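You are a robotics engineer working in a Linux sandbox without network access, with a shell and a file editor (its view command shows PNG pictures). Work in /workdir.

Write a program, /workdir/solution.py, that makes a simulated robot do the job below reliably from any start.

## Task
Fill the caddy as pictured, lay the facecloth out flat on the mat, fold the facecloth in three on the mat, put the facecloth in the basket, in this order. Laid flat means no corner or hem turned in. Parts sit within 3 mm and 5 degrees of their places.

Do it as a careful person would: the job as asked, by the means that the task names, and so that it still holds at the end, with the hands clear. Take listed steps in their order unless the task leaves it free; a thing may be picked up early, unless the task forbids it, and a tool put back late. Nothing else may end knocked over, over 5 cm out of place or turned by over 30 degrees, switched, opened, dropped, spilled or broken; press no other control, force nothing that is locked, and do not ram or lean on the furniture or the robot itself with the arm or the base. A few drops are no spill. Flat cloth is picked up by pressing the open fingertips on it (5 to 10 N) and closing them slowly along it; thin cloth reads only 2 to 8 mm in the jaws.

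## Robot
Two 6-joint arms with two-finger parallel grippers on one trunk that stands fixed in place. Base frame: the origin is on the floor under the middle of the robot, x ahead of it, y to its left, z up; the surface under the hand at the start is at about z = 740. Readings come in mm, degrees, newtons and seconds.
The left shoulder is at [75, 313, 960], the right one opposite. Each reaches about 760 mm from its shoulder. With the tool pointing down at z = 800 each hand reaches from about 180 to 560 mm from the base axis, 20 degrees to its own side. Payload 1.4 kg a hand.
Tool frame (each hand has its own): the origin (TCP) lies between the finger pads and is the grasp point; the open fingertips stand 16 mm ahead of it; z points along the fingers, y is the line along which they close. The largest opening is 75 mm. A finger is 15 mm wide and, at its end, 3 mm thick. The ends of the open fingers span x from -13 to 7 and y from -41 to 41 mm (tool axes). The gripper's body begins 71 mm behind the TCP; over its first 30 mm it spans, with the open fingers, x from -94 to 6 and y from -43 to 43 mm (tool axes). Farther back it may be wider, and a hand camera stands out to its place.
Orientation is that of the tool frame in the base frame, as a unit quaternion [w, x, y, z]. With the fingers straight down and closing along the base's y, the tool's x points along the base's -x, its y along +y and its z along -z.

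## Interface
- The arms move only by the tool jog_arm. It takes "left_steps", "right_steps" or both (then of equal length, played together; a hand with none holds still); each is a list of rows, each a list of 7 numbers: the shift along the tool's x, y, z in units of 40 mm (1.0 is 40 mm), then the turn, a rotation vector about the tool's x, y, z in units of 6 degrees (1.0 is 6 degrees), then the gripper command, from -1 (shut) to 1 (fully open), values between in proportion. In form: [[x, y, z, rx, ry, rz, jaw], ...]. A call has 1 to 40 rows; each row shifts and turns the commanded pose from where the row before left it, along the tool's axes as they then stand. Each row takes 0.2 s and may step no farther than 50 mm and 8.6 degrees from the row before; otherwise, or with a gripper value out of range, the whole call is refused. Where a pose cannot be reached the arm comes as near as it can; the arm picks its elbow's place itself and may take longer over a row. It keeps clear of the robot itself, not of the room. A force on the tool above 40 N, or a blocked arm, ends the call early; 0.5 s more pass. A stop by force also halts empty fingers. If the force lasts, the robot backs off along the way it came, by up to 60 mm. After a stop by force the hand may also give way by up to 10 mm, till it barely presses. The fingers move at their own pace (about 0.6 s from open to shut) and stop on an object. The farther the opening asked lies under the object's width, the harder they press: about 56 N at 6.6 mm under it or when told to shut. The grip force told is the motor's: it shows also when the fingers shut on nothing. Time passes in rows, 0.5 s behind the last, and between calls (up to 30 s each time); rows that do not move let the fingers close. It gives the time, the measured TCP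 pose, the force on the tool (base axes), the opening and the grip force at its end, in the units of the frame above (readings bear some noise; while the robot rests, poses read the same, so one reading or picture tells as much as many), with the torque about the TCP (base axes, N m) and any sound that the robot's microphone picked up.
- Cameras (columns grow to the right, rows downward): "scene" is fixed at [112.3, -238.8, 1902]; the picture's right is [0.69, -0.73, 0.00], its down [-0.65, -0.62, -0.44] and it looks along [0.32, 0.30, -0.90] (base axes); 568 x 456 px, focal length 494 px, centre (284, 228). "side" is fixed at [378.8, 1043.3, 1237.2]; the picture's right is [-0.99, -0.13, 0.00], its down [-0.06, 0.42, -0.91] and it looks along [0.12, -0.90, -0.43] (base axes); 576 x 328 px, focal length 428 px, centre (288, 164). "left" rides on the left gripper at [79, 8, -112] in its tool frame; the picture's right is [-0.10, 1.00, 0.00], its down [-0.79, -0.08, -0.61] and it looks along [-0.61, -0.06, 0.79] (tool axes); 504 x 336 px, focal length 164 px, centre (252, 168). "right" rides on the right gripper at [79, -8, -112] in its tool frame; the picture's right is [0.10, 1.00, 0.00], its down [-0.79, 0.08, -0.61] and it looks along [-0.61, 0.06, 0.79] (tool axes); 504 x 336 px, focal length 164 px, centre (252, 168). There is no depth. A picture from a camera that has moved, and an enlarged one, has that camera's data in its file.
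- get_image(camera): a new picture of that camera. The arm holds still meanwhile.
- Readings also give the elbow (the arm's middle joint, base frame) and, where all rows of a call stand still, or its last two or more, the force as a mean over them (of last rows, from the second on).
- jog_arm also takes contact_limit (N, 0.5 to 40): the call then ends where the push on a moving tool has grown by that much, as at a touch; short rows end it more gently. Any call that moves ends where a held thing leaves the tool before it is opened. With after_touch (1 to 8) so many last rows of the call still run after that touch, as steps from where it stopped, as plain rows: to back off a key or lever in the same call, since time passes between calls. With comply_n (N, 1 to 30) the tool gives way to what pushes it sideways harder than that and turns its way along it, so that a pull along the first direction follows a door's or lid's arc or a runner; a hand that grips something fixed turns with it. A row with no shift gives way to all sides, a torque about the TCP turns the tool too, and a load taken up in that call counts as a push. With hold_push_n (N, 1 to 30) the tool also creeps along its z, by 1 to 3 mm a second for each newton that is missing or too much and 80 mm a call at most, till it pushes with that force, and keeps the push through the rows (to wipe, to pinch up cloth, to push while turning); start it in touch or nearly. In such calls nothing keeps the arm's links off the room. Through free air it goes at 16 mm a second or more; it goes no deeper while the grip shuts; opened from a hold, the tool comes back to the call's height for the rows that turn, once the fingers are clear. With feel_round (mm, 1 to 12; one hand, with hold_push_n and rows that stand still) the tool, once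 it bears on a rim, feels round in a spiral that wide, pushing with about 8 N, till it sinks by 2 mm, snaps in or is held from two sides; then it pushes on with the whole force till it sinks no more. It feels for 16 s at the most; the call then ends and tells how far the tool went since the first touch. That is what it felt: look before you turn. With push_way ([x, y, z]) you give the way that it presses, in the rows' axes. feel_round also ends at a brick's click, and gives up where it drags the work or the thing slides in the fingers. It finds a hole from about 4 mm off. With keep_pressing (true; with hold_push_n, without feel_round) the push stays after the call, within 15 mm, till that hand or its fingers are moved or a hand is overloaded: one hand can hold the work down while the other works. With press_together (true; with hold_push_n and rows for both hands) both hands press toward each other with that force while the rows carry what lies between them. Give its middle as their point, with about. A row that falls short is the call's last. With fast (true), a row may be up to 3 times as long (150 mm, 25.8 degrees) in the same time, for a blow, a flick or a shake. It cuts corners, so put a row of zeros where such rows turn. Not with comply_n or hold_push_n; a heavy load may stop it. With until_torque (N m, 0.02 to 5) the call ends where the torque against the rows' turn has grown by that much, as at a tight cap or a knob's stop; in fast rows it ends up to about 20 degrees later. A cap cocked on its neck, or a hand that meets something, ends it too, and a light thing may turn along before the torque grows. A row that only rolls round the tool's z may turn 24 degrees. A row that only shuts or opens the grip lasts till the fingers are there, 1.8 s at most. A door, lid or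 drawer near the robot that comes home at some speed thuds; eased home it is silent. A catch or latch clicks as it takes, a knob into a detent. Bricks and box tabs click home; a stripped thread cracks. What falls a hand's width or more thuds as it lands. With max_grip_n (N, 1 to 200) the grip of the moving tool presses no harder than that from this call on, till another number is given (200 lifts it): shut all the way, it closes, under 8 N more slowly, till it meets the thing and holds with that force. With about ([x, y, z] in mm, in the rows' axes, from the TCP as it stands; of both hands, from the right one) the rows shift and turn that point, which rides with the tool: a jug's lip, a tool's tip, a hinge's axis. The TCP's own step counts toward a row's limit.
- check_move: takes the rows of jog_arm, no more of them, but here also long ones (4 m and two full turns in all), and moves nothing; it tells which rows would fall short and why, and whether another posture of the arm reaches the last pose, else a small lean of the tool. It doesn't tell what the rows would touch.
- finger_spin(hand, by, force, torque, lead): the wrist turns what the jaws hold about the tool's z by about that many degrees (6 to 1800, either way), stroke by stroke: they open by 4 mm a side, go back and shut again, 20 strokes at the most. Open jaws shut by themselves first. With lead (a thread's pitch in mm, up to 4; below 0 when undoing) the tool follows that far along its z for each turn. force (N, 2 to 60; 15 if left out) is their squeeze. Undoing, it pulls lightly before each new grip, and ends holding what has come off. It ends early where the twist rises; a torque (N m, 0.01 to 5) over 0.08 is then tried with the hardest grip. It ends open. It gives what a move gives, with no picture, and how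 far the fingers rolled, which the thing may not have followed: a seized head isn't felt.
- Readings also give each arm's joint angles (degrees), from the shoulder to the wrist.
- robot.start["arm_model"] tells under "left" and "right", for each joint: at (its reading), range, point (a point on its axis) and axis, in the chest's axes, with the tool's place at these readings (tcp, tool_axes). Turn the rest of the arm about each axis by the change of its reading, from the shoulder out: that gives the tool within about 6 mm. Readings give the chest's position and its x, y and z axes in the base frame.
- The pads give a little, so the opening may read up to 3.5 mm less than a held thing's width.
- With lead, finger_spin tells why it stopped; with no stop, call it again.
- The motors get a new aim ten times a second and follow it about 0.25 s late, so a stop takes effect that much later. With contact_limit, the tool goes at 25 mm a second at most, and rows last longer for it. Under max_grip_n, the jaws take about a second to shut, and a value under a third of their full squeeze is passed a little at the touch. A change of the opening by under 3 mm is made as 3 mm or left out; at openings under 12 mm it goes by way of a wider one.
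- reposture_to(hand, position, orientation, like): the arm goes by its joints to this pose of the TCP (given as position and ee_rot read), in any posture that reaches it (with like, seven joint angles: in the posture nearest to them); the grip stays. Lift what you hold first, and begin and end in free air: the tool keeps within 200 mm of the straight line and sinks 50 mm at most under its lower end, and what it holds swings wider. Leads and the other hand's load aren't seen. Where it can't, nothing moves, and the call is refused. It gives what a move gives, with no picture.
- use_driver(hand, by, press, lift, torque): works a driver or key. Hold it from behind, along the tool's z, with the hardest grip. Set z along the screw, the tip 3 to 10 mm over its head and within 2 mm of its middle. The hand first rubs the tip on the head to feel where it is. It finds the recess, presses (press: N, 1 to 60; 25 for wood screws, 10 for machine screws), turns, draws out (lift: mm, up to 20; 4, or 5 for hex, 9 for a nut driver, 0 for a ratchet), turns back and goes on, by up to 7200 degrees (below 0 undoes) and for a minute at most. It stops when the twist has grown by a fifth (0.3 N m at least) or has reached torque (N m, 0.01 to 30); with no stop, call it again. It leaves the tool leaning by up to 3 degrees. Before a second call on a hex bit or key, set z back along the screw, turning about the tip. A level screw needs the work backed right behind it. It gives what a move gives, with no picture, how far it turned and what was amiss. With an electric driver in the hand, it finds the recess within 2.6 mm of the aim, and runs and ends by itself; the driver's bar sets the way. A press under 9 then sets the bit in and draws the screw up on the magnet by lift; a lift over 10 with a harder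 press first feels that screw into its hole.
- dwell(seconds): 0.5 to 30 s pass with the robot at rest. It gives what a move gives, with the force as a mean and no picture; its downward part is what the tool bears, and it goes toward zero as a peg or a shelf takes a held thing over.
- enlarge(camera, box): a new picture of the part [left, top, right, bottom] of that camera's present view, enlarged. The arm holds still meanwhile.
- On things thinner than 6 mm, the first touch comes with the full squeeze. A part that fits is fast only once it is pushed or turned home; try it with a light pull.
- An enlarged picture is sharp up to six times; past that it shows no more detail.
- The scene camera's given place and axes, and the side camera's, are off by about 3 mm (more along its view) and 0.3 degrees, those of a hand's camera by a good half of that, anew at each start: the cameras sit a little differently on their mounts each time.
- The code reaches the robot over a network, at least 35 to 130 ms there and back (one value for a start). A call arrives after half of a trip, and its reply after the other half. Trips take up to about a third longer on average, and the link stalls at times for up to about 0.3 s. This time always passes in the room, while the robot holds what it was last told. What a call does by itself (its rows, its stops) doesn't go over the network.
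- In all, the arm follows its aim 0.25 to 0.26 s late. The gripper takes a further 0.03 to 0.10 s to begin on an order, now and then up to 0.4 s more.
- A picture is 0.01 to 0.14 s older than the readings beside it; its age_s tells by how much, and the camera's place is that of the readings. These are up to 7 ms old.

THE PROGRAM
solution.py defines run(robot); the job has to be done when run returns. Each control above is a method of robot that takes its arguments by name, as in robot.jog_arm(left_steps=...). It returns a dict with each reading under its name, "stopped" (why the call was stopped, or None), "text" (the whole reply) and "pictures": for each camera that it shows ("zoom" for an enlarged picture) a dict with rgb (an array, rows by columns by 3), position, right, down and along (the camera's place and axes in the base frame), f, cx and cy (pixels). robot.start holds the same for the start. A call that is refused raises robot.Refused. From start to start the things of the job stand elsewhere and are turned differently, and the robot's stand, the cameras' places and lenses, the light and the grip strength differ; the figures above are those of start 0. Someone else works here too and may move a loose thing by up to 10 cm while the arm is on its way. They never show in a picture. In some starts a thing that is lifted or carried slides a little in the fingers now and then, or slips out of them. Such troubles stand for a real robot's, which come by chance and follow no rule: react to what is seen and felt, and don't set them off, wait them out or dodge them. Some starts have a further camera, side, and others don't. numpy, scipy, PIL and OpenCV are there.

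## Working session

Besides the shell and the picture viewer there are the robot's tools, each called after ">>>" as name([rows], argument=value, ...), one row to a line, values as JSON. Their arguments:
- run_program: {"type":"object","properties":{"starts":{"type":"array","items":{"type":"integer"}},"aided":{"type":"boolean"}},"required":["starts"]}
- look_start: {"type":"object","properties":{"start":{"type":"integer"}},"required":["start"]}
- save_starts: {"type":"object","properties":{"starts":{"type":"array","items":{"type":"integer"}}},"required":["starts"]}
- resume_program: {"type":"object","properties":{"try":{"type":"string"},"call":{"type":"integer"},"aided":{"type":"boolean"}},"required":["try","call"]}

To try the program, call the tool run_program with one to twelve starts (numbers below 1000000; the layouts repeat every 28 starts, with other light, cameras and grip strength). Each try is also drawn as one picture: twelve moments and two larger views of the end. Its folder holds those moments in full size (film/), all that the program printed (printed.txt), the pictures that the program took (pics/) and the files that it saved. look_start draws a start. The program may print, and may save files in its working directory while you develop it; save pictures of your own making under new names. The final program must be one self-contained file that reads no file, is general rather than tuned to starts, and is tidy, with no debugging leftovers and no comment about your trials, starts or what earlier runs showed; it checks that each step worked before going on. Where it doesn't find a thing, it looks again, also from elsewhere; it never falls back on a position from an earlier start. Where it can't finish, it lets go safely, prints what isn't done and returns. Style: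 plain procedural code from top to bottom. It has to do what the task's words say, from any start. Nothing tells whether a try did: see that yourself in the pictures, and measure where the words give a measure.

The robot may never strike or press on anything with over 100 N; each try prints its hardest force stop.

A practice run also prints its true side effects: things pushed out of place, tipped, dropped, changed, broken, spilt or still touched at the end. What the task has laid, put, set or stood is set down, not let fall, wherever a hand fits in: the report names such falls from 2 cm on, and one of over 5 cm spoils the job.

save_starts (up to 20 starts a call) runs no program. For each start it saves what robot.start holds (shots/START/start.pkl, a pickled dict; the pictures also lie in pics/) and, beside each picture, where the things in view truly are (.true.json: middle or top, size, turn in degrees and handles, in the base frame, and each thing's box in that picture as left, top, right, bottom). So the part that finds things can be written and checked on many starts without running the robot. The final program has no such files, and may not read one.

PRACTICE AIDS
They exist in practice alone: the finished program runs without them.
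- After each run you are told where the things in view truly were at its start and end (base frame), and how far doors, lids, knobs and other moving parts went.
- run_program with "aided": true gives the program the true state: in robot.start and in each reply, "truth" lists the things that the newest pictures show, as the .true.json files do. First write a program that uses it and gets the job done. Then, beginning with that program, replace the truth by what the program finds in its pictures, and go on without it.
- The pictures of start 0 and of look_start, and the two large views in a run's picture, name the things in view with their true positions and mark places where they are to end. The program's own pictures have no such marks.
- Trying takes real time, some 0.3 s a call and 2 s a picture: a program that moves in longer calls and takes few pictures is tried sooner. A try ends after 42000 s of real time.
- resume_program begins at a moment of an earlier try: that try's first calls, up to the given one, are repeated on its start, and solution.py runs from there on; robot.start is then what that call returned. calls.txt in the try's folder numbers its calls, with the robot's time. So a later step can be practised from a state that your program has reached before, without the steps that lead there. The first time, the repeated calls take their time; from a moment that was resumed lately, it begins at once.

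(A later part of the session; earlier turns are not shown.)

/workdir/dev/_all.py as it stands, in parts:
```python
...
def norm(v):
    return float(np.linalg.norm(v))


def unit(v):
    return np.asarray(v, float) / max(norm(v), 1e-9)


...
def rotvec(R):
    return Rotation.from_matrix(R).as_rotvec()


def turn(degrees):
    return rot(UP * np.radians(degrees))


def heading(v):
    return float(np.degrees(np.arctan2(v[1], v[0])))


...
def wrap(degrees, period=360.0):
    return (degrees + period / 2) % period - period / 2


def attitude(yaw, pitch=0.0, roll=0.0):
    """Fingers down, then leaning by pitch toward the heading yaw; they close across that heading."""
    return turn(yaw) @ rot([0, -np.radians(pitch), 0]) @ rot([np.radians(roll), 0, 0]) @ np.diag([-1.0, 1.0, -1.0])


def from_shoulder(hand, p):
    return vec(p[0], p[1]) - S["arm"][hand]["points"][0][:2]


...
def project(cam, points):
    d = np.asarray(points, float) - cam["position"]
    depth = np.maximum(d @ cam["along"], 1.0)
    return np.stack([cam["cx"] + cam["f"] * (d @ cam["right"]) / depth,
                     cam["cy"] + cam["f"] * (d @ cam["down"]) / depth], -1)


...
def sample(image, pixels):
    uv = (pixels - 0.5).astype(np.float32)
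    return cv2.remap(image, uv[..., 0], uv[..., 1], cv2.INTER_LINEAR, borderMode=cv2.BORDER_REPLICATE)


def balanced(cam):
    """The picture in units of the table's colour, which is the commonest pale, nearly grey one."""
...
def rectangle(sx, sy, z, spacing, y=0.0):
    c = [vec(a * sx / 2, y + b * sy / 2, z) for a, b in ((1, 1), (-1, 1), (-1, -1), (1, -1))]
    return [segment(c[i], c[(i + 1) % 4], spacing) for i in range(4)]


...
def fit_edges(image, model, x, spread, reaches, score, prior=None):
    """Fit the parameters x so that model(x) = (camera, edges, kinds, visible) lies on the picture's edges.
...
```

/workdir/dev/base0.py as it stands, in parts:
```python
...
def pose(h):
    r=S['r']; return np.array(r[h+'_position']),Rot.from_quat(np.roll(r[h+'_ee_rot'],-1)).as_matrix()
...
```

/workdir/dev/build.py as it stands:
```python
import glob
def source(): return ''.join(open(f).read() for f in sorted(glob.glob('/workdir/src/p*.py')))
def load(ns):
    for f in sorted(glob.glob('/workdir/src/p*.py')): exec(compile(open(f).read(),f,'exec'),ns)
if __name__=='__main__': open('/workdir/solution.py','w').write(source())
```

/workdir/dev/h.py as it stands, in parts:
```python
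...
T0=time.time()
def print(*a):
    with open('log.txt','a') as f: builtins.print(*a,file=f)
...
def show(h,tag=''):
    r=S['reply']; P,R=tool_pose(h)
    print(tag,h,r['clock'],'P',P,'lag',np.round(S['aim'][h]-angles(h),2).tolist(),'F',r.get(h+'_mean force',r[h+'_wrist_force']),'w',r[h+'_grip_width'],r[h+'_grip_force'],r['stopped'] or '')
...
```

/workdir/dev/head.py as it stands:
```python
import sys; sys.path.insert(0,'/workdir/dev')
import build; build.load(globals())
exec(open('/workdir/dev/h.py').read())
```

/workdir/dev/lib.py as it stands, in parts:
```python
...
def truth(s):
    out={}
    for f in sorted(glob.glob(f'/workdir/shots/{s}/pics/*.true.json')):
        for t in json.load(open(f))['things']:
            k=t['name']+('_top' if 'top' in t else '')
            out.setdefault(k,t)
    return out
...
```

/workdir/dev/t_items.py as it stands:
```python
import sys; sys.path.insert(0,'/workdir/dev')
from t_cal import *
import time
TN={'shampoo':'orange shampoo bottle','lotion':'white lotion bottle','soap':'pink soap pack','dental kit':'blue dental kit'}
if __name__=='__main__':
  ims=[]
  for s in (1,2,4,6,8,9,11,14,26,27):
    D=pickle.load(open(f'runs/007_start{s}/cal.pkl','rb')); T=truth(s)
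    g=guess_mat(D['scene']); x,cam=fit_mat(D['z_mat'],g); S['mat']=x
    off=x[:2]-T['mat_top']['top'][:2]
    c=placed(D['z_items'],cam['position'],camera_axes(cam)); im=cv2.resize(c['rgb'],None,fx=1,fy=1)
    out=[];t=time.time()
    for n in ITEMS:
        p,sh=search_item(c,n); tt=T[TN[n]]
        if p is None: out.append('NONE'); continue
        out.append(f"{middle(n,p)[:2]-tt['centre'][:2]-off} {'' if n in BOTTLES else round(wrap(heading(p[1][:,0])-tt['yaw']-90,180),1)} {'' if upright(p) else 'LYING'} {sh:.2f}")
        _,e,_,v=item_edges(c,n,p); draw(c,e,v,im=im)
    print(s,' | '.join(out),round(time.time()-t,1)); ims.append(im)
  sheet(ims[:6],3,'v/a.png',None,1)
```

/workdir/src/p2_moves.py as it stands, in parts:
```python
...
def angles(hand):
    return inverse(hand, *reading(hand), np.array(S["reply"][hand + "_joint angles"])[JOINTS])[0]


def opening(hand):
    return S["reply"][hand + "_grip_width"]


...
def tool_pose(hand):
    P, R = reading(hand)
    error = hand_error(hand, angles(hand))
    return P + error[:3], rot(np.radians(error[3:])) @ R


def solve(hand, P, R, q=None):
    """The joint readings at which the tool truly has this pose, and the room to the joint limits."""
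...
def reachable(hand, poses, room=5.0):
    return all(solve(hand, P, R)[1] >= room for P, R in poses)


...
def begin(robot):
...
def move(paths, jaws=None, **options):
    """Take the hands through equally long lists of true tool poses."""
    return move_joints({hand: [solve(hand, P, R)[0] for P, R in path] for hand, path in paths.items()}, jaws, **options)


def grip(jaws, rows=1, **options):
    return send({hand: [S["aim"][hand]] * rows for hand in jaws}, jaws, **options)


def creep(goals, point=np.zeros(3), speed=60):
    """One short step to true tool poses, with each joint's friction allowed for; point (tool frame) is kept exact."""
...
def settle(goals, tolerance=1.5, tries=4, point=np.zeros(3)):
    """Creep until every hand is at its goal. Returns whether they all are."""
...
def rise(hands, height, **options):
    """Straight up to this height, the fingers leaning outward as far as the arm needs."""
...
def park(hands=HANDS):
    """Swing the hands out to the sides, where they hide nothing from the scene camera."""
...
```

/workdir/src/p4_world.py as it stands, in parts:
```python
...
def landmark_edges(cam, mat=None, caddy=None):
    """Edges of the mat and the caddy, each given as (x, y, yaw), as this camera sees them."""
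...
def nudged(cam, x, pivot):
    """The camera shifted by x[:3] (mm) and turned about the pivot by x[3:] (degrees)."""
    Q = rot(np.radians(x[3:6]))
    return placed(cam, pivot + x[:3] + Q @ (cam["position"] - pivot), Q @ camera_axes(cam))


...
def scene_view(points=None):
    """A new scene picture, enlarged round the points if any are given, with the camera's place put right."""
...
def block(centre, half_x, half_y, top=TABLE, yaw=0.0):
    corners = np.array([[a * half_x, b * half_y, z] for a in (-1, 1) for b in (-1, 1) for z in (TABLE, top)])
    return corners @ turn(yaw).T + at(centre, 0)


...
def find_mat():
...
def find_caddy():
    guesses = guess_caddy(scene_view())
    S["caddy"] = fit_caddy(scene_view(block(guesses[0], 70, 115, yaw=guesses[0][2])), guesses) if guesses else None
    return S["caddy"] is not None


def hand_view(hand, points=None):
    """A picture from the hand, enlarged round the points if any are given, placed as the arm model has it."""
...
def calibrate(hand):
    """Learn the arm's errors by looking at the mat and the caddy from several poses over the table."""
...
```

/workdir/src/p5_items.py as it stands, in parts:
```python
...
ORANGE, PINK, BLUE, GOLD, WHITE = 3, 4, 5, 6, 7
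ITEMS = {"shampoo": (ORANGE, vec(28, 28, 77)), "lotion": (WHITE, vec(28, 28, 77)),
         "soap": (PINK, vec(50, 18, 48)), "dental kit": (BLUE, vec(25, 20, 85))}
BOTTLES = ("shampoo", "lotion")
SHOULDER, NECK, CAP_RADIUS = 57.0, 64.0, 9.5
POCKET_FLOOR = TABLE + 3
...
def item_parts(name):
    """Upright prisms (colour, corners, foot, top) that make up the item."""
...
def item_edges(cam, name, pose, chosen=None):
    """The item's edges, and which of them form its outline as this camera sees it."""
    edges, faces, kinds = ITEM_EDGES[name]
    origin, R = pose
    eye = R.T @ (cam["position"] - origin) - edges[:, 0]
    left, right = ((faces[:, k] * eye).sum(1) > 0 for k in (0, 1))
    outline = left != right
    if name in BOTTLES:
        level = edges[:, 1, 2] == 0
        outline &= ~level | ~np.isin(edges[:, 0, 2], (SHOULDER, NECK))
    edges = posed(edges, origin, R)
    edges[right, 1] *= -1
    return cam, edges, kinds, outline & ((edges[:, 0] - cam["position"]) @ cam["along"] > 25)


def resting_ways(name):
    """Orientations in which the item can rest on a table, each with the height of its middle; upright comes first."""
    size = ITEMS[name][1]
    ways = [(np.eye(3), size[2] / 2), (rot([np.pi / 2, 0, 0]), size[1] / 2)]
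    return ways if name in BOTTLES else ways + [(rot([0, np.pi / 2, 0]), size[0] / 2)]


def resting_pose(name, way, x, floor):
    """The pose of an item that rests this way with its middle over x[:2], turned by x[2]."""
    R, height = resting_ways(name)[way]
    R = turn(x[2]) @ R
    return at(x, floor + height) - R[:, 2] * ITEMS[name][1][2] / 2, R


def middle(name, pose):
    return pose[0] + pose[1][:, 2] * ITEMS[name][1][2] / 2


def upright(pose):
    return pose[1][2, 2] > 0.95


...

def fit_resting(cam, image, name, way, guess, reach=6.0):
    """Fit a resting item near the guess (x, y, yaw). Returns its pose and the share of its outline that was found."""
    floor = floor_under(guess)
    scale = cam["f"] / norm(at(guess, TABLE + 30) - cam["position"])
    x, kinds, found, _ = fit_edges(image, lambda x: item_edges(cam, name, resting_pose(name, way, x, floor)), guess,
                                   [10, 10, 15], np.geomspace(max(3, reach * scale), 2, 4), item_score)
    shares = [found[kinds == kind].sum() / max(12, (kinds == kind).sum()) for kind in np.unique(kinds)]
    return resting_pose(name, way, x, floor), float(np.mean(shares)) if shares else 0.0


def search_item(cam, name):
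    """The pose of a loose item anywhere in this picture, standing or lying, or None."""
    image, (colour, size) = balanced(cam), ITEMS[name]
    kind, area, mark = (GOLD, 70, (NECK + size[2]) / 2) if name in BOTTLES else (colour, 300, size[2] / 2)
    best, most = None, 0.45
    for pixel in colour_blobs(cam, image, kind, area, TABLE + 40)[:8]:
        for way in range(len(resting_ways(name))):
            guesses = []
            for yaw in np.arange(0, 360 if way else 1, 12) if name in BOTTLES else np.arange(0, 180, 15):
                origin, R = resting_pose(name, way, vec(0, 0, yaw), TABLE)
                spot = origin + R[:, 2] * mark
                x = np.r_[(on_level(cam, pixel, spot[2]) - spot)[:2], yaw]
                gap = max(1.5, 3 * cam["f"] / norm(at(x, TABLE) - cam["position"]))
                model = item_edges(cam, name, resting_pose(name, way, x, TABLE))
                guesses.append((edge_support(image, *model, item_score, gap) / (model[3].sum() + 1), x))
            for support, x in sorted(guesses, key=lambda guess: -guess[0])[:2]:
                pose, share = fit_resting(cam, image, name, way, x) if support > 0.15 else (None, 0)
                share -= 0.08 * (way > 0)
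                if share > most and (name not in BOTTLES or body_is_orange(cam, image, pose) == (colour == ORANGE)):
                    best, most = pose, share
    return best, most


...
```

View /workdir/v/a.png

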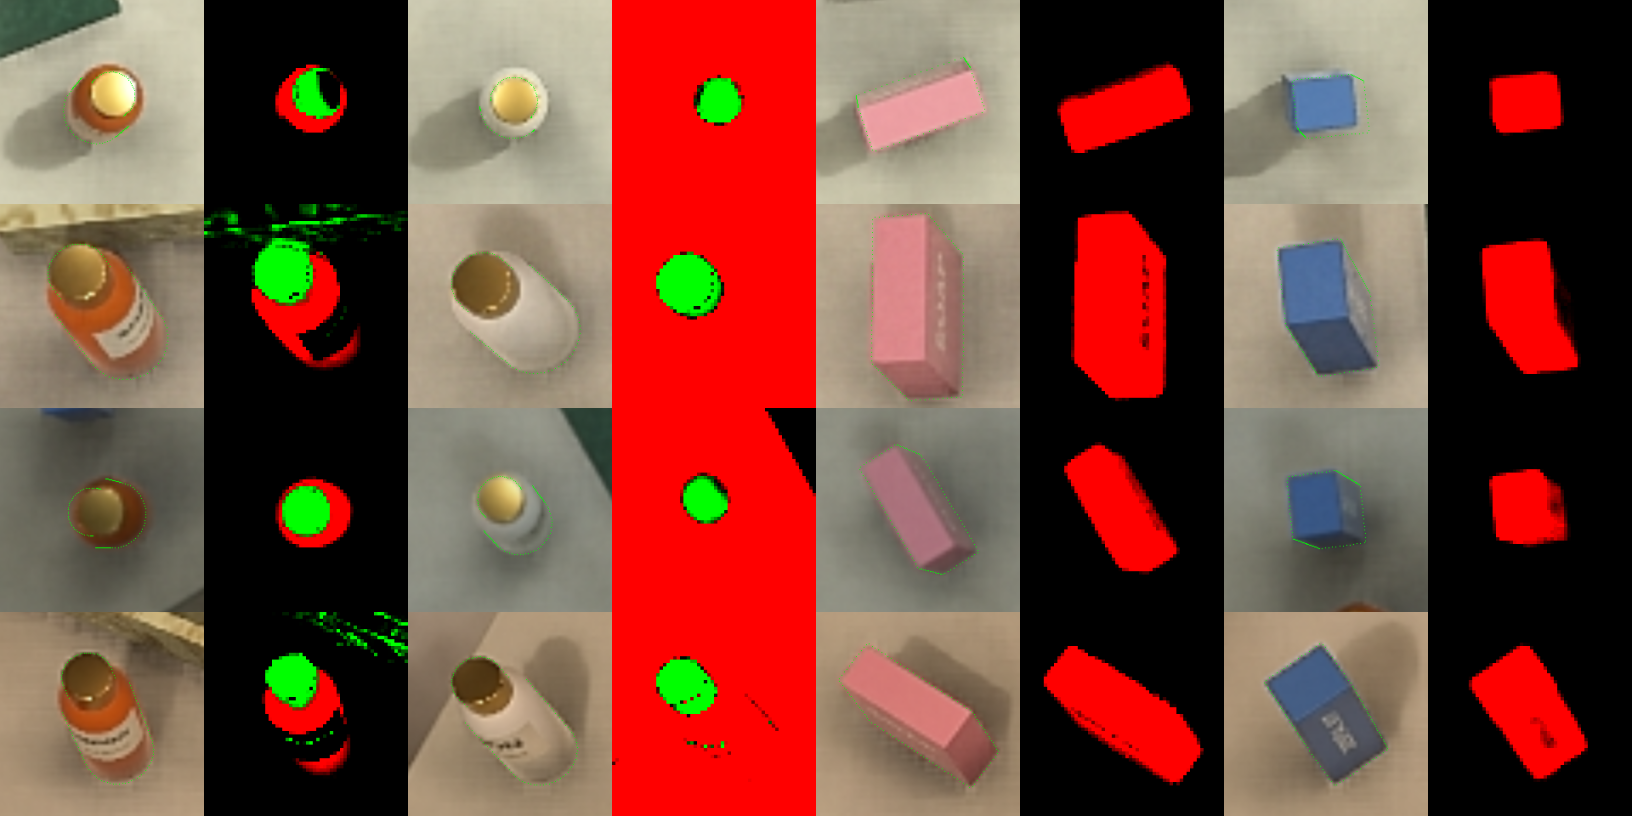

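```bash
cd /workdir; python3 - <<'E'
import re
f='src/p5_items.py'; s=open(f).read()
s=s.replace("    outline = left != right\n","    outline = (left != right) & (np.abs((eye * edges[:, 1]).sum(1)) < 0.95 * np.linalg.norm(eye, axis=1))\n")
s=s.replace("    return ways if name in BOTTLES else ways + [(rot([0, np.pi / 2, 0]), size[0] / 2)]","    return ways + [(rot([0, np.pi / 2, 0]), size[0] / 2)] * (name == \"dental kit\")")
s=s.replace("    best, most = None, 0.45\n","    best, most = None, 0.4\n")
open(f,'w').write(s)
E
python3 dev/t_items.py
cat > src/p6_plan.py <<'E'


# ---------------------------------------------------------------- planning a grasp

def hand_points(width):
    """Points on the fingers, the gripper's body and its camera at this opening (tool frame)."""
    points = []
    for up, front, thick in ((0, -13, 4), (10, -20, 6), (20, -27, 8), (30, -34, 10), (40, -42, 13), (50, -52, 16),
                             (62, -72, 21), (75, -94, 23)):
        points += [(x, side * (width / 2 + out), 16 - up) for x in np.linspace(front, 7, 3 + up // 8)
                   for side in (-1, 1) for out in (0, thick)]
    points += [(x, y, z) for x in np.linspace(-94, 10, 8) for y in np.linspace(-55, 55, 9) for z in (-68, -100)]
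    points += [(x, y, z) for x in (20, 35, 50, 65, 80, 97) for y in (-6, 8, 22) for z in (-100, -130)]
    return np.array(points, float)


def item_points(name):
    """Points on the lower part of an item, in its own frame."""
    _, corners, _, top = item_parts(name)[0]
    ring = corners[::3] if name in BOTTLES else np.concatenate(rectangle(*ITEMS[name][1][:2], 0, 6))[:, 0, :2]
    return np.array([at(p, z) for p in ring for z in (0, top)])


def gap_to_item(points, name, pose):
    local = (points - pose[0]) @ pose[1]
    size = ITEMS[name][1]
    if name in BOTTLES:
        radial = np.hypot(local[..., 0], local[..., 1])
        return np.minimum(np.maximum(radial - size[0] / 2, np.maximum(local[..., 2] - NECK + 3, -local[..., 2])),
                          np.maximum(radial - CAP_RADIUS, np.abs(local[..., 2] - size[2] / 2) - size[2] / 2))
    return (np.abs(local - [0, 0, size[2] / 2]) - size / 2).max(-1)


def clearance(points, skip):
    """The least gap from these points to the table, the caddy, the cards behind it and every item but one."""
    local = (points - at(S["caddy"], 0)) @ turn(S["caddy"][2])
    gaps = [points[..., 2] - TABLE, S["mat"][0] + 225 - points[..., 0],
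            np.maximum((np.abs(local[..., :2]) - np.array(CADDY_SIZE) / 2).max(-1), points[..., 2] - CADDY_TOP)]
    gaps += [gap_to_item(points, name, pose) for name, pose in S["items"].items() if name != skip and pose is not None]
    return float(np.min(gaps))


def hand_clearance(pose, width, skip):
    return clearance(hand_points(width) @ pose[1].T + pose[0], skip)


def seat(name, caddy=None):
    """The pose of the item in its pocket."""
    caddy = S["caddy"] if caddy is None else caddy
    R = turn(caddy[2])
    return at(caddy, POCKET_FLOOR) + R[:, 1] * POCKETS[name][0], R


def combined(a, b):
    return a[0] + a[1] @ b[0], a[1] @ b[1]


def inverted(a):
    return -a[1].T @ a[0], a[1].T


def raised(pose, height):
    return pose[0] + UP * height, pose[1]


def grasp_width(name, pose, R):
    size = ITEMS[name][1]
    return size[0] if name in BOTTLES else float(np.abs(pose[1].T @ R[:, 1]) @ size)


def grasps(name, pose, pitches, every):
    """Tool poses that hold a standing item, each with the width held."""
    yaws = np.arange(-120, 121, 15.0) if name in BOTTLES else heading(pose[1][:, 0]) + np.arange(0, 360, every)
    height = {"soap": 50, "dental kit": 68}.get(name, 52)
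    for yaw in yaws:
        for pitch in pitches:
            R = attitude(yaw, pitch)
            yield (pose[0] + UP * (height - 9) - R @ vec(-4, 0, 7), R), grasp_width(name, pose, R)


def pose_merit(name, pose, width, lift, enough):
    """How good a place this is for the hand: below 0 if it cannot go there, else the higher the roomier."""
    gap = hand_clearance(pose, width, name)
    if gap < 1.5:
        return -1.0
    room = min(solve("left", *p)[1] for p in (pose, raised(pose, lift)))
    return -1.0 if room < 4 else min(gap, enough) / enough * 3 + min(room, 20) / 20


def plan_transfer(name, pose, goals, every=180):
    """A grasp for a standing item with which the hand can also set it at one of these poses: (grasp, width, goal)."""
    best, most = None, 0.0
    for pitch in (5, 12, 19, 26, 32, 38, 44):
        if most > 8.6 - pitch / 20:
            break
        picks = []
        for grasp, width in grasps(name, pose, [pitch], every):
            picks.append((pose_merit(name, grasp, width + 16, 70, 12), grasp, width))
        places = {}
        for merit, grasp, width in picks:
            for k, goal in enumerate(goals if merit > 0 else []):
                held = combined(inverted(pose), grasp)
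                for yaw in np.arange(-60, 61, 15.0) if name in BOTTLES else [None]:
                    if yaw is not None:
                        options = [(goal[0], turn(yaw - heading(-grasp[1][:, 0])) @ pose[1])]
                    else:
                        options = [(goal[0], goal[1] @ turn(half)) for half in (0, 180)]
                    for option in options:
                        place = combined(option, held)
                        key = k, round(heading(-place[1][:, 0])), round(width)
                        if key not in places:
                            places[key] = pose_merit(name, place, width + 6, 80, 7)
                        total = merit + places[key] + 1 - pitch / 20 - abs(key[1]) / 150
                        if places[key] > 0 and total > most:
                            best, most = (grasp, width, option), total
    return best
E
cat > dev/t_plan.py <<'E'
import sys; sys.path.insert(0,'/workdir/dev')
from t_items import *
class R_: pass
def setup(s):
    r=R_(); r.start=load(s); begin(r); T=truth(s); m=T['mat_top']['top']; S['mat']=vec(m[0],m[1],0); S['caddy']=S['mat']+[80,300,0]
    S['items']={n:(at(T[TN[n]]['centre'],TABLE),turn(T[TN[n]]['yaw']+90)) for n in ITEMS}
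def pitch_of(R): return np.degrees(np.arccos(-R[2,2]))
if __name__=='__main__':
  for s in range(28):
    setup(s); out=[]; t=time.time()
    for n in ITEMS:
        p=plan_transfer(n,S['items'][n],[seat(n)])
        if p is None: out.append('NONE '+str(S['items'][n][0][:2])+str(round(heading(S['items'][n][1][:,0]))))
        else:
            g,w,goal=p; pl=combined(goal,combined(inverted(S['items'][n]),g))
            out.append(f"y{heading(-g[1][:,0]):4.0f}>{heading(-pl[1][:,0]):3.0f} p{pitch_of(g[1]):2.0f} c{hand_clearance(g,w+16,n):3.0f},{hand_clearance(pl,w+6,n):2.0f}")
        S['items'][n]=seat(n)
    print(s,int(S['caddy'][0]),' | '.join(out),round(time.time()-t,1))
E
python3 dev/t_plan.py
```

```text
1 [-1.1  0.5]   0.57 | [-1.3  0.4]   0.92 | [-1.1  0.5] -1.4  0.84 | [-1.2  0.5] 0.6  0.99 0.9
2 [0.2 0.9]   0.59 | [-0.   1.1]   0.83 | [-0.2  2. ] -0.7  0.98 | [-0.4  1.3] -1.4  0.99 0.4
4 [1.4 0.9]   0.47 | [1.5 1.2]   0.85 | [0.5 2.1] -0.5  0.95 | [1.1 1.1] -2.9  0.95 0.7
6 [0.6 1.1]   0.53 | [0.8 0.9]   0.96 | [0.  1.9] -0.1  0.93 | [-0.6  1.5] -1.6  1.00 0.4
8 NONE | [0.7 1.1]   0.92 | [0.7 0.7] 0.4  0.84 | [1.3 3.6] -0.3  0.45 0.4
9 [-2.3 -0. ]   0.61 | [-0.8  0.1]   0.69 | [-1.   0.7] 0.5  0.99 | [-0.7 -0.3] 0.4  0.90 0.4
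11 [-1.4  0.9]   0.63 | [-2.1 -0.1]   0.92 | [-2.2  1. ] 1.2  0.92 | [-1.5 -0.4] 0.2  0.76 0.4
14 [0.4 2.4]   0.58 | [-0.7  1. ]   0.94 | [-1.  1.] -0.6  0.77 | [-0.2  1. ] 0.1  0.88 0.4
26 [-0.7  0.8]   0.55 | [-0.3  0.4]   0.93 | [-1.3  0.1] 1.2  0.93 | [-0.2  0.6] -0.1  0.97 1.1
27 [0.2 2.4]   0.72 | [-1.6 -0.1]   0.76 | [-1.3  0.7] 0.4  0.81 | [-1.5  0.2] 0.1  0.78 0.4
0 550 y -75>  0 p12 c 28, 7 | y -60>-60 p 5 c 33, 8 | y  -1>  0 p12 c 14, 4 | y  15>  0 p12 c 48,13 0.9
1 650 y -75>  0 p32 c 16, 5 | y -60> 45 p38 c 29, 4 | y -99>  0 p32 c 28, 3 | y -31> -0 p32 c 46,13 3.8
2 550 y-105>  0 p12 c 28, 7 | y -30>-60 p12 c 13, 7 | y  -8> -0 p12 c 30, 4 | y  -8> -0 p12 c 48,13 0.9
3 550 y-105>  0 p12 c 26, 7 | y-105>-60 p 5 c 33, 8 | y  92> -0 p12 c 28, 4 | y  38> -0 p12 c 48,13 0.8
4 500 y-105>  0 p 5 c 23, 8 | y -75>-60 p 5 c 14, 8 | y  65> -0 p 5 c 31, 4 | y -15> -0 p 5 c 35,13 0.5
5 650 y -90> -0 p32 c 23, 5 | y -90>  0 p32 c 30, 2 | y  56> -0 p32 c 28, 3 | y  19>  0 p32 c 46,13 4.2
6 550 y  -0> -0 p12 c 24, 7 | y-105>-60 p 5 c 26, 8 | y -51> -0 p12 c 30, 4 | y  19> -0 p12 c 48,13 1.2
7 600 y -75> 15 p19 c 31, 6 | y -15> 60 p26 c 16, 5 | y -77> -0 p19 c 23, 4 | y  27> -0 p19 c 47,13 2.4
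8 550 y-105>  0 p12 c 32, 7 | y-105>-60 p 5 c 33, 8 | y  -3> -0 p12 c 18, 4 | y -15> -0 p12 c 48,13 0.8
9 550 y -60> -0 p12 c 20, 7 | y -75>-60 p12 c 13, 7 | y   6>  0 p12 c 30, 4 | y -18> -0 p12 c 48,13 1.3
10 600 y -90>  0 p19 c 18, 6 | y -75> 60 p26 c 25, 5 | y -44> -0 p44 c 21, 2 | y  -4>  0 p19 c 47,13 2.1
11 600 y -15> 15 p19 c 16, 6 | y -60> 60 p26 c 30, 5 | y  -3> -0 p19 c 29, 4 | y   1>  0 p19 c 47,13 2.5
12 550 y -75>  0 p12 c 17, 7 | y -75>-60 p12 c 32, 7 | y -19> -0 p12 c 30, 4 | y  -5> -0 p12 c 48,13 1.4
13 600 y  75> -0 p19 c 13, 6 | y -90> 60 p26 c 30, 5 | y -31>  0 p19 c 29, 4 | y -18> -0 p19 c 47,13 2.3
14 550 y -90>  0 p 5 c 33, 8 | y -75>-60 p 5 c 22, 8 | y -96> -0 p12 c 30, 4 | y   1> -0 p12 c 43,13 0.7
15 550 y -60> -0 p12 c 32, 7 | y -90>-60 p 5 c 28, 8 | y  78> -0 p12 c 30, 4 | y   6>  0 p12 c 48,13 0.8
16 550 y -90> -0 p12 c 13, 7 | y -90>-60 p 5 c 12, 8 | y  21> -0 p 5 c 16, 4 | y  12> -0 p12 c 48,13 0.9
17 550 y -75> -0 p12 c 32, 7 | y -60>-60 p12 c 32, 7 | y  25> -0 p12 c 30, 4 | y  29>  0 p12 c 48,13 1.5
18 550 y-105>  0 p12 c 32, 7 | y -90>-60 p 5 c 17, 8 | y  44> -0 p12 c 30, 4 | y -27> -0 p12 c 39,13 0.9
19 650 y -75>  0 p32 c 18, 5 | y  30> -0 p32 c  8, 2 | NONE [518. 272.]119 | y -23> -0 p32 c 46,13 3.8
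20 600 y -90> 15 p19 c 31, 6 | y -60> 60 p26 c 27, 5 | y -43> -0 p19 c 14, 4 | y  30> -0 p19 c 47,13 2.6
21 650 y -45>  0 p32 c 12, 5 | y -75> 45 p38 c 29, 4 | NONE [559. 196.]178 | y -17>  0 p32 c 46,13 4.2
22 600 y -45>  0 p19 c 14, 6 | y -30> 60 p26 c 14, 5 | y  21>  0 p19 c 29, 4 | y   6>  0 p19 c 25,13 2.3
23 550 y -75> -0 p12 c 32, 7 | y -90>-60 p 5 c 16, 8 | y -63> -0 p12 c 30, 4 | y -18> -0 p12 c 48,13 1.0
24 650 y -15>  0 p32 c 10, 5 | y -60> 45 p38 c 29, 4 | y -74> -0 p32 c 28, 3 | y  19>  0 p32 c 46,13 4.7
25 600 y  30>  0 p26 c 14, 5 | y -60> 60 p26 c 21, 5 | y  64>  0 p19 c 29, 4 | y  19>  0 p19 c 47,13 3.2
26 550 y -90>  0 p 5 c 33, 8 | y-105>-60 p 5 c 16, 8 | y  -1> -0 p12 c 30, 4 | y  35> -0 p12 c 25,13 0.8
27 550 y -30>  0 p19 c 12, 6 | y -90>-60 p12 c 21, 7 | y   2>  0 p12 c 30, 4 | y -22> -0 p12 c 48,13 1.5
```

```bash
cd /workdir; python3 - <<'E'
f='src/p6_plan.py'; s=open(f).read()
s=s.replace("    return -1.0 if room < 4 else min(gap, enough) / enough * 3 + min(room, 20) / 20\n",
"""    swivel = abs(wrap(heading(-pose[1][:, 0]) - heading(from_shoulder("left", pose[0]))))
    return -1.0 if room < 4 else min(gap, enough) / enough * 3 + min(room, 20) / 20 - min(swivel, 120) / 200
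""")
s=s.replace("width + 16, 70, 12)","width + 16, 45, 12)").replace("width + 6, 80, 7)","width + 6, 50, 7)")
s=s.replace(" - abs(key[1]) / 150","")
s=s.replace("most > 8.6 - pitch / 20","most > 8.8 - pitch / 20")
open(f,'w').write(s)
f='src/p5_items.py'; s=open(f).read()
s=s.replace("    shares = [found[kinds == kind].sum() / max(12, (kinds == kind).sum()) for kind in np.unique(kinds)]\n    return resting_pose(name, way, x, floor), float(np.mean(shares)) if shares else 0.0\n",
"    return resting_pose(name, way, x, floor), outline_share(kinds, found)\n")
s=s.replace("def fit_resting(","""def outline_share(kinds, found):
    shares = [found[kinds == kind].sum() / max(12, (kinds == kind).sum()) for kind in np.unique(kinds)]
    return float(np.mean(shares)) if shares else 0.0


def fit_resting(""")
open(f,'w').write(s)
E
cat > src/p7_caddy.py <<'E'


# ---------------------------------------------------------------- filling the caddy

ITEM_GRIP = 22.0            # newtons: firm, but kind to a carton


def item_box(name, pose, margin=0.0):
    size = ITEMS[name][1]
    corners = np.array([[a, b, c] for a in (-1, 1) for b in (-1, 1) for c in (-1, 1)]) * (size / 2 + margin)
    return corners @ pose[1].T + middle(name, pose)


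def survey_items(names):
    """Look for these loose items from the scene camera."""
    cam = scene_view(block(S["mat"][:2] + [-30, 330], 210, 230, TABLE + 60))
    for name in names:
        pose = search_item(cam, name)[0]
        if pose is None:
            pose = search_item(scene_view(block(S["mat"][:2] + [-30, 180], 230, 400)), name)[0]
        S["items"][name] = pose


def sight_item(name):
    """Where the left hand's camera finds the item, which should still be where it was last seen, or None."""
    pose = S["items"][name]
    cam = hand_view("left", item_box(name, pose, 22))
    seen, share = fit_resting(cam, balanced(cam), name, 0, np.r_[middle(name, pose)[:2], heading(pose[1][:, 0])], 8)
    debug_fit("sight", cam, name, seen, share)
    if share < 0.45:
        cam = hand_view("left")
        seen, share = search_item(cam, name)
        debug_fit("search", cam, name, seen, share)
    return seen


def moved(pose, x):
    return pose[0] + x[:3], rot(np.radians(x[3:6])) @ pose[1]


def fit_loosely(cam, image, name, pose, spread, reach, lowest=-np.inf):
    """Fit an item that may be shifted and tilted any way; only its outline above the height lowest is used."""
    def model(x):
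        _, edges, kinds, visible = item_edges(cam, name, moved(pose, x))
        return cam, edges, kinds, visible & (edges[:, 0, 2] > lowest)

    scale = cam["f"] / norm(pose[0] - cam["position"])
    x, kinds, found, covariance = fit_edges(image, model, np.zeros(6), spread, np.geomspace(max(3, reach * scale), 2.5, 5), item_score)
    S["cov"] = covariance
    return moved(pose, x), outline_share(kinds[kinds != GOLD], found[kinds != GOLD])


def shadow_mask(cam, bodies):
    """The pixels that these convex bodies, given by their corners, cover."""
    mask = np.zeros(cam["rgb"].shape[:2], np.uint8)
    for corners in bodies:
        if ((corners - cam["position"]) @ cam["along"]).min() > 10:
            cv2.fillConvexPoly(mask, cv2.convexHull(project(cam, corners).astype(np.int32)), 1)
    return cv2.dilate(mask, np.ones((9, 9), np.uint8)).astype(np.float32)


def item_hull(name, pose):
    return [np.array([at(p, z) for p in corners for z in (foot, top)]) @ pose[1].T + pose[0]
            for _, corners, foot, top in item_parts(name)]


def sight_over_pocket(name, held, reach, touching=False):
    """Measure in one picture how the held item stands to its pocket. Returns its pose in the tool frame, or None."""
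    tool, goal = tool_pose("left"), seat(name)
    pose = combined(tool, held)
    cam = hand_view("left", np.r_[item_box(name, pose, 6), block(goal[0], 38, 48, CADDY_TOP)])
    image = balanced(cam)
    spread = [2, 2, 0.3 if touching else 1.5, 2, 2, 2] if reach < 5 else [5, 5, 6, 5, 5, 5]
    pose, share = fit_loosely(cam, image, name, pose, spread, reach)
    debug_fit("held", cam, name, pose, share)
    if share < 0.35:
        return None
    others = [hull for other, p in S["items"].items() if other != name and p is not None for hull in item_hull(other, p)]
    mask = shadow_mask(cam, item_hull(name, pose) + others)
    pivot = at(goal[0], CADDY_TOP)

    def model(x):
        view, edges, kinds, visible = landmark_edges(nudged(cam, x, pivot), caddy=S["caddy"])
        return view, edges, kinds, visible & (sample(mask, project(view, edges[None, :, 0]))[0] < 0.5)

    scale = cam["f"] / norm(pivot - cam["position"])
    x, kinds, found, _ = fit_edges(image, model, np.zeros(6), [3, 3, 1.5, 0.4, 0.4, 1], np.geomspace(4 * scale, 2.5, 5), landmark_score)
    debug_caddy(model(x), x, found)
    if found.sum() < 30:
        return None
    Q = rot(np.radians(x[3:]))
    return combined(inverted(tool), (pivot + x[:3] + Q @ (pose[0] - pivot), Q @ pose[1]))


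def holding(width):
    return abs(opening("left") - width + 1) < 4.5


def carry_height(name, held, start, end, width):
    """The least height above the table at which hand and item pass everything on the way from start to end."""
    load = item_points(name) @ held[1].T + held[0]
    points = np.r_[hand_points(width), load]
    for height in (45, 60, 75, 100, 120):
        way = [(at(start[0] + s * (end[0] - start[0]), TABLE + height),
                start[1] @ rot(s * rotvec(start[1].T @ end[1]))) for s in np.linspace(0, 1, 25)]
        tools = [combined(pose, inverted(held)) for pose in way]
        if min(clearance(points @ R.T + P, name) - (6 if k < 20 else 2) for k, (P, R) in enumerate(tools)) > 0:
            break
    return height


def take(name, grasp, width):
    """Bring the hand over the item and look again; grip it if it is still there. Returns its pose in the tool frame."""
    expected = S["items"][name]
    hover = raised(grasp, expected[0][2] + ITEMS[name][1][2] + 32 - grasp[0][2])
    travel("left", hover, {"left": min(width + 30, 75)})
    settle({"left": hover}, 3, 1)
    seen = S["items"][name] = sight_item(name)
    if seen is None or not upright(seen) or norm(seen[0] - expected[0]) > 9:
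        return None
    if name in BOTTLES:
        seen = S["items"][name] = seen[0], expected[1]
    grasp = combined(seen, combined(inverted(expected), grasp))
    settle({"left": (at(grasp[0], hover[0][2]), grasp[1])}, 1.5, 2)
    grip({"left": width + 16})
    creep({"left": raised(grasp, 8)})
    settle({"left": grasp}, 1.2, 3)
    show("left", "at grasp")
    held = combined(inverted(tool_pose("left")), seen)
    grip({"left": 0}, max_grip_n=ITEM_GRIP)
    show("left", "gripped")
    held[0][1] = 0
    return held if holding(width) else None


def travel(hand, goal, jaws=None, height=890):
    """Go over everything on the table to this pose."""
    rise([hand], height)
    over = raised(goal, max(0, height - goal[0][2]))
    out = unit(from_shoulder(hand, goal[0]))
    choices = [(at(over[0][:2] - back * out, over[0][2]), rot(np.radians(lean) * vec(out[1], -out[0], 0)) @ goal[1])
               for back in (0, 20, 40) for lean in (0, 5, 10, 20)]
    move({hand: [next((pose for pose in choices if reachable(hand, [pose], 2)), goal)]}, jaws, straight=False)
    return move({hand: [goal]}, speed=150)


def insert(name, held, goal, width):
    """Lower the held item into its pocket, steering by the hand's camera. Returns whether it is home."""
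    def tool_at(height):
        return combined(raised(goal, CADDY_TOP + height - goal[0][2]), inverted(held))

    def foot():
        return combined(tool_pose("left"), held)[0] - at(goal[0], CADDY_TOP)

    settle({"left": tool_at(12)}, 2, 2, held[0])
    for attempt, reach in enumerate((7, 3, 3, 3, 3, 3)):
        seen = sight_over_pocket(name, held, reach)
        if seen is None:
            return False
        print("held change", seen[0] - held[0], np.degrees(rotvec(seen[1] @ held[1].T)))
        held = seen
        if name in BOTTLES:
            goal = goal[0], turn(heading(combined(tool_pose("left"), held)[1][:, 0]))
        print("foot", foot())
        if attempt == 0:
            settle({"left": tool_at(7)}, 0.7, 4, held[0])
            continue
        for height in (5, 3.5, 2, 0.5, -1, -3, -6):
            creep({"left": tool_at(height)}, held[0])
            print(height, "foot", np.round(foot(), 2).tolist(), "lag", np.round(S["aim"]["left"] - angles("left"), 2).tolist(), S["reply"]["left_wrist_force"])
        if foot()[2] < -3.5:
            for height in (-14, -22, -27):
                creep({"left": tool_at(height)}, held[0])
                print(height, "foot", np.round(foot(), 2).tolist(), S["reply"]["left_wrist_force"])
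            return True
        print("BLOCKED")
        sight_over_pocket(name, held, 3)
        S["lag"]["left"] = np.array([-0.7 * FRICTION, 0.7 * FRICTION])
        settle({"left": tool_at(7)}, 0.7, 4, held[0])
    return False


def fill(name):
    for _ in range(4):
        plan = plan_transfer(name, S["items"][name], [seat(name)])
        grasp, width, goal = plan
        held = take(name, grasp, width)
        if held is None:
            print("not taken")
            continue
        start = combined(tool_pose("left"), held)
        height = carry_height(name, held, start, goal, width)
        way = [(at(pose[0], TABLE + height), pose[1]) for pose in (start, goal)]
        print("carry", height, move({"left": [combined(pose, inverted(held)) for pose in way]}, speed=150))
        show("left", "over")
        done = insert(name, held, goal, width)
        print(name, "inserted", done)
        grip({"left": width + 6})
        creep({"left": raised(tool_pose("left"), 20)})
        rise(["left"], 860)
        S["items"][name] = seat(name)
        return done
E
cat >> dev/h.py <<'E'
def _draw(cam,edges,vis,col,im):
    for p in project(cam,edges[vis,0]):
        if 0<=p[0]<im.shape[1] and 0<=p[1]<im.shape[0]: im[int(p[1]),int(p[0])]=col
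def debug_fit(tag,cam,name,pose,share):
    print(tag,name,None if pose is None else (np.round(pose[0],2).tolist(),np.degrees(rotvec(pose[1]))),round(share,2),np.round(np.sqrt(np.diag(S['cov'])),2).tolist() if tag=='held' else '')
    S['n']=S.get('n',0)+1; im=cam['rgb'].copy()
    if pose is not None:
        _,e,_,v=item_edges(cam,name,pose); _draw(cam,e,v,(0,255,0),im)
    S['dbg']=(f"s{S['n']:02d}_{tag}.png",im); Image.fromarray(im).save(S['dbg'][0])
    pickle.dump(dict(cam=cam,name=name,pose=pose,tool=tool_pose('left'),caddy=S['caddy'],mat=S['mat'],items=dict(S['items'])),open(f"s{S['n']:02d}_{tag}.pkl",'wb'))
def debug_caddy(m,x,found):
    print('caddy fit',np.round(x,2).tolist(),found.sum(),len(found))
    _draw(m[0],m[1],m[3],(255,0,255),S['dbg'][1]); Image.fromarray(S['dbg'][1]).save(S['dbg'][0])
E
cat dev/head.py - > solution.py <<'E'
def run(robot):
    begin(robot); S['items']={}
    park(); find_mat(); find_caddy(); survey_items(ITEMS)
    print(S['mat'],S['caddy'],{n:p and p[0] for n,p in S['items'].items()})
    print('cal',calibrate('left'))
    for name in ITEMS:
        fill(name)
    print('end',S['reply']['clock'],time.time()-T0)
E
python3 dev/t_plan.py | cut -c1-140 | head -8
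```

```text
0 550 y  15> 15 p12 c 32, 7 | y  45>-60 p 5 c 33, 8 | y  -1> -0 p 5 c 16, 4 | y  15>  0 p 5 c 49,13 0.8
1 650 y  -0> -0 p26 c 18, 5 | y  15> 45 p38 c 29, 4 | y  81> -0 p26 c 11, 3 | y -31> -0 p32 c 46,13 3.8
2 550 y -15>  0 p 5 c 19, 8 | y  -0>-60 p 5 c 19, 8 | y  -8> -0 p 5 c 31, 4 | y  -8> -0 p12 c 48,13 0.6
3 550 y -15> -0 p 5 c 29, 8 | y -15>-60 p 5 c 22, 8 | y  92> -0 p 5 c 29, 4 | y  38> -0 p12 c 48,13 0.5
4 500 y -15> 15 p 5 c 28, 8 | y  15>-60 p 5 c 16, 8 | y  65> -0 p 5 c 31, 4 | y -15> -0 p 5 c 35,13 0.5
5 650 y -15> -0 p26 c 15, 5 | y -15>  0 p26 c 30, 2 | y  56> -0 p26 c 28, 3 | y  19>  0 p32 c 46,13 3.9
6 550 y  15> 15 p12 c 23, 7 | y -15>-60 p 5 c 29, 8 | y -51> -0 p 5 c 31, 4 | y  19> -0 p12 c 48,13 1.0
7 600 y  15> 15 p19 c 31, 6 | y  15> 60 p26 c 16, 5 | y -77> -0 p19 c 23, 4 | y  27> -0 p19 c 47,13 2.4
```

>>> run_program(starts=[0,1,4,7])

```text
start 0: the program crashed; ended at 39 s after 27 calls; force stops 0; side effects: bs shampoo is still touched; picture: runs/009_start0/film.png
truly, at the start (base frame, mm): orange shampoo bottle middle [450.0, 361.0, 778.0], turned -56.0 degrees; white lotion bottle middle [350.0, 526.0, 778.0], turned -179.0 degrees; pink soap pack middle [414.0, 277.0, 764.0], turned -91.0 degrees; blue dental kit middle [365.0, 333.0, 782.0], turned -75.0 degrees; facecloth middle [386.0, -306.0, 758.0], its own corners [[407.0, -306.0, 743.0], [367.0, -394.0, 743.0], [280.0, -412.0, 746.0], [397.0, -166.0, 743.0]], 37% lying open; mat top [470.0, 60.0, 744.0], turned -90.0 degrees; basket top [580.0, -305.0, 744.0], turned -87.0 degrees; basket middle [580.0, -305.0, 756.0], turned -87.0 degrees; onyx caddy middle [550.0, 360.0, 754.0], turned -90.0 degrees
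truly, at the end (base frame, mm): orange shampoo bottle middle [482.0, 375.0, 780.0], turned -62.0 degrees; white lotion bottle middle [350.0, 526.0, 778.0], turned -179.0 degrees; pink soap pack middle [414.0, 277.0, 764.0], turned -91.0 degrees; blue dental kit middle [365.0, 333.0, 782.0], turned -75.0 degrees; facecloth middle [386.0, -306.0, 758.0], its own corners [[407.0, -306.0, 743.0], [367.0, -394.0, 743.0], [280.0, -412.0, 746.0], [397.0, -166.0, 743.0]], 37% lying open; mat top [470.0, 60.0, 744.0], turned -90.0 degrees; basket top [580.0, -305.0, 744.0], turned -87.0 degrees; onyx caddy middle [550.0, 360.0, 754.0], turned -90.0 degrees; spectacle case middle [395.0, -685.0, 753.0], turned -4.0 degrees; caddy leaflet middle [855.0, 367.0, 873.0], turned -89.0 degrees; perfume middle [475.0, -600.0, 753.0], turned 2.0 degrees; mailer left inner wall middle [422.0, -801.0, 741.0], turned to 0.0 degrees (shut 90.0, open 0.0); mailer left front ear middle [333.0, -879.0, 741.0], turned to -0.0 degrees (shut 90.0, open 0.0)
truly, parts that move: mailer left inner wall turns from 90 (shut) to 0 (open) degrees: 0 at the start, 0 to 0 on the way, 0 at the end; mailer left front ear turns from 90 (shut) to 0 (open) degrees: -0 at the start, -0 to -0 on the way, -0 at the end
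Traceback (most recent call last):
  File "solution.py", line 10, in run
    fill(name)
    ~~~~^^^^^^
  File "/workdir/src/p7_caddy.py", line 194, in fill
    print("carry", height, move({"left": [combined(pose, inverted(held)) for pose in way]}, speed=150))
                           ~~~~^^^^^^^^^^^^^^^^^^^^^^^^^^^^^^^^^^^^^^^^^^^^^^^^^^^^^^^^^^^^^^^^^^^^^^^
  File "/workdir/src/p2_moves.py", line 141, in move
    return move_joints({hand: [solve(hand, P, R)[0] for P, R in path] for hand, path in paths.items()}, jaws, **options)
  File "/workdir/src/p2_moves.py", line 136, in move_joints
    return send({hand: track[1:] + track[-1:] * still for hand, track in tracks.items()}, jaws, **options)
  File "/workdir/src/p2_moves.py", line 95, in send
    S["reply"] = S["robot"].jog_arm(**steps, **options)
                 ~~~~~~~~~~~~~~~~~~^^^^^^^^^^^^^^^^^^^^
Refused: row 1 steps farther than a row can; nothing moved

start 1: the program crashed; ended at 74 s after 55 calls; force stops 3, the hardest at 44 N; side effects: bs shampoo is still touched; bs caddy is still touched; picture: runs/009_start1/film.png
truly, at the start (base frame, mm): orange shampoo bottle middle [573.0, 252.0, 778.0], turned -89.0 degrees; white lotion bottle middle [465.0, 434.0, 778.0], turned -108.0 degrees; pink soap pack middle [481.0, 322.0, 764.0], turned 171.0 degrees; blue dental kit middle [452.0, 212.0, 782.0], turned -121.0 degrees; facecloth middle [457.0, -395.0, 761.0], its own corners [[470.0, -399.0, 743.0], [448.0, -491.0, 743.0], [401.0, -517.0, 746.0], [426.0, -268.0, 743.0]], 29% lying open; mat top [570.0, -40.0, 744.0], turned -90.0 degrees; basket top [688.0, -441.0, 744.0], turned -89.0 degrees
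truly, at the end (base frame, mm): orange shampoo bottle middle [661.0, 354.0, 778.0], turned 91.0 degrees; white lotion bottle middle [465.0, 434.0, 778.0], turned -108.0 degrees; pink soap pack middle [481.0, 322.0, 764.0], turned 171.0 degrees; blue dental kit middle [452.0, 212.0, 782.0], turned -121.0 degrees; facecloth middle [457.0, -395.0, 761.0], its own corners [[470.0, -399.0, 743.0], [448.0, -491.0, 743.0], [401.0, -517.0, 746.0], [426.0, -268.0, 743.0]], 29% lying open; mat top [570.0, -40.0, 744.0], turned -90.0 degrees; basket top [688.0, -441.0, 744.0], turned -89.0 degrees; onyx caddy middle [650.0, 260.0, 754.0], turned -90.0 degrees; caddy leaflet middle [916.0, 261.0, 873.0], turned -89.0 degrees
Traceback (most recent call last):
  File "solution.py", line 10, in run
    fill(name)
    ~~~~^^^^^^
  File "/workdir/src/p7_caddy.py", line 185, in fill
    plan = plan_transfer(name, S["items"][name], [seat(name)])
  File "/workdir/src/p6_plan.py", line 98, in plan_transfer
    for grasp, width in grasps(name, pose, [pitch], every):
                        ~~~~~~^^^^^^^^^^^^^^^^^^^^^^^^^^^^
  File "/workdir/src/p6_plan.py", line 78, in grasps
    yield (pose[0] + UP * (height - 9) - R @ vec(-4, 0, 7), R), grasp_width(name, pose, R)
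           ~~~~^^^
TypeError: 'NoneType' object is not subscriptable

start 4: the program ran to its end; ended at 121 s after 101 calls; force stops 0; side effects: none; picture: runs/009_start4/film.png
truly, at the start (base frame, mm): orange shampoo bottle middle [414.0, 233.0, 778.0], turned -97.0 degrees; white lotion bottle middle [334.0, 325.0, 778.0], turned 19.0 degrees; pink soap pack middle [267.0, 381.0, 764.0], turned -25.0 degrees; blue dental kit middle [404.0, 354.0, 782.0], turned -105.0 degrees; facecloth middle [358.0, -360.0, 766.0], its own corners [[361.0, -352.0, 742.0], [385.0, -454.0, 747.0], [410.0, -402.0, 797.0], [290.0, -248.0, 743.0]], 23% lying open; mat top [420.0, 10.0, 744.0], turned -90.0 degrees; basket top [538.0, -372.0, 744.0], turned -81.0 degrees; onyx caddy middle [500.0, 310.0, 754.0], turned -90.0 degrees
truly, at the end (base frame, mm): orange shampoo bottle middle [500.0, 372.0, 784.0], turned -67.0 degrees; white lotion bottle middle [430.0, 354.0, 754.0], turned -14.0 degrees; pink soap pack middle [259.0, 376.0, 764.0], turned -21.0 degrees; blue dental kit middle [500.0, 250.0, 788.0], turned -91.0 degrees; facecloth middle [358.0, -360.0, 766.0], its own corners [[361.0, -352.0, 742.0], [385.0, -454.0, 747.0], [410.0, -402.0, 797.0], [290.0, -248.0, 743.0]], 23% lying open; mat top [420.0, 10.0, 744.0], turned -90.0 degrees; basket top [538.0, -372.0, 744.0], turned -81.0 degrees; onyx caddy middle [500.0, 310.0, 754.0], turned -90.0 degrees; caddy leaflet middle [782.0, 310.0, 873.0], turned -87.0 degrees; spectacle case middle [345.0, -735.0, 753.0], turned -4.0 degrees; perfume middle [425.0, -650.0, 753.0], turned 2.0 degrees; mailer left inner wall middle [372.0, -851.0, 741.0], turned to 0.0 degrees (shut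 90.0, open 0.0); mailer left front ear middle [283.0, -929.0, 741.0], turned to -0.0 degrees (shut 90.0, open 0.0)
truly, parts that move: mailer left inner wall turns from 90 (shut) to 0 (open) degrees: 0 at the start, 0 to 0 on the way, 0 at the end; mailer left front ear turns from 90 (shut) to 0 (open) degrees: -0 at the start, -0 to -0 on the way, -0 at the end

start 7: the program ran to its end; ended at 159 s after 135 calls; force stops 0; side effects: none; picture: runs/009_start7/film.png
truly, at the start (base frame, mm): orange shampoo bottle middle [465.0, 445.0, 778.0], turned 148.0 degrees; white lotion bottle middle [533.0, 375.0, 778.0], turned -13.0 degrees; pink soap pack middle [470.0, 346.0, 764.0], turned 13.0 degrees; blue dental kit middle [405.0, 302.0, 782.0], turned -63.0 degrees; facecloth middle [467.0, -284.0, 763.0], its own corners [[472.0, -281.0, 742.0], [480.0, -379.0, 743.0], [454.0, -412.0, 744.0], [411.0, -165.0, 743.0]], 27% lying open; mat top [520.0, 60.0, 744.0], turned -90.0 degrees; basket top [637.0, -319.0, 744.0], turned -90.0 degrees
truly, at the end (base frame, mm): orange shampoo bottle middle [600.0, 421.0, 784.0], turned 158.0 degrees; white lotion bottle middle [601.0, 380.0, 784.0], turned 33.0 degrees; pink soap pack middle [601.0, 341.0, 770.0], turned 90.0 degrees; blue dental kit middle [647.0, 299.0, 774.0], turned -90.0 degrees; facecloth middle [467.0, -284.0, 763.0], its own corners [[472.0, -281.0, 742.0], [480.0, -379.0, 743.0], [454.0, -412.0, 744.0], [411.0, -165.0, 743.0]], 27% lying open; mat top [520.0, 60.0, 744.0], turned -90.0 degrees; basket top [637.0, -319.0, 744.0], turned -90.0 degrees; onyx caddy middle [600.0, 360.0, 754.0], turned -90.0 degrees; caddy leaflet middle [876.0, 361.0, 873.0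], turned -93.0 degrees; spectacle case middle [445.0, -685.0, 753.0], turned -4.0 degrees; perfume middle [525.0, -600.0, 753.0], turned 2.0 degrees; mailer left front ear middle [383.0, -879.0, 741.0], turned to -0.0 degrees (shut 90.0, open 0.0)
truly, parts that move: mailer left front ear turns from 90 (shut) to 0 (open) degrees: -0 at the start, -0 to -0 on the way, -0 at the end
```

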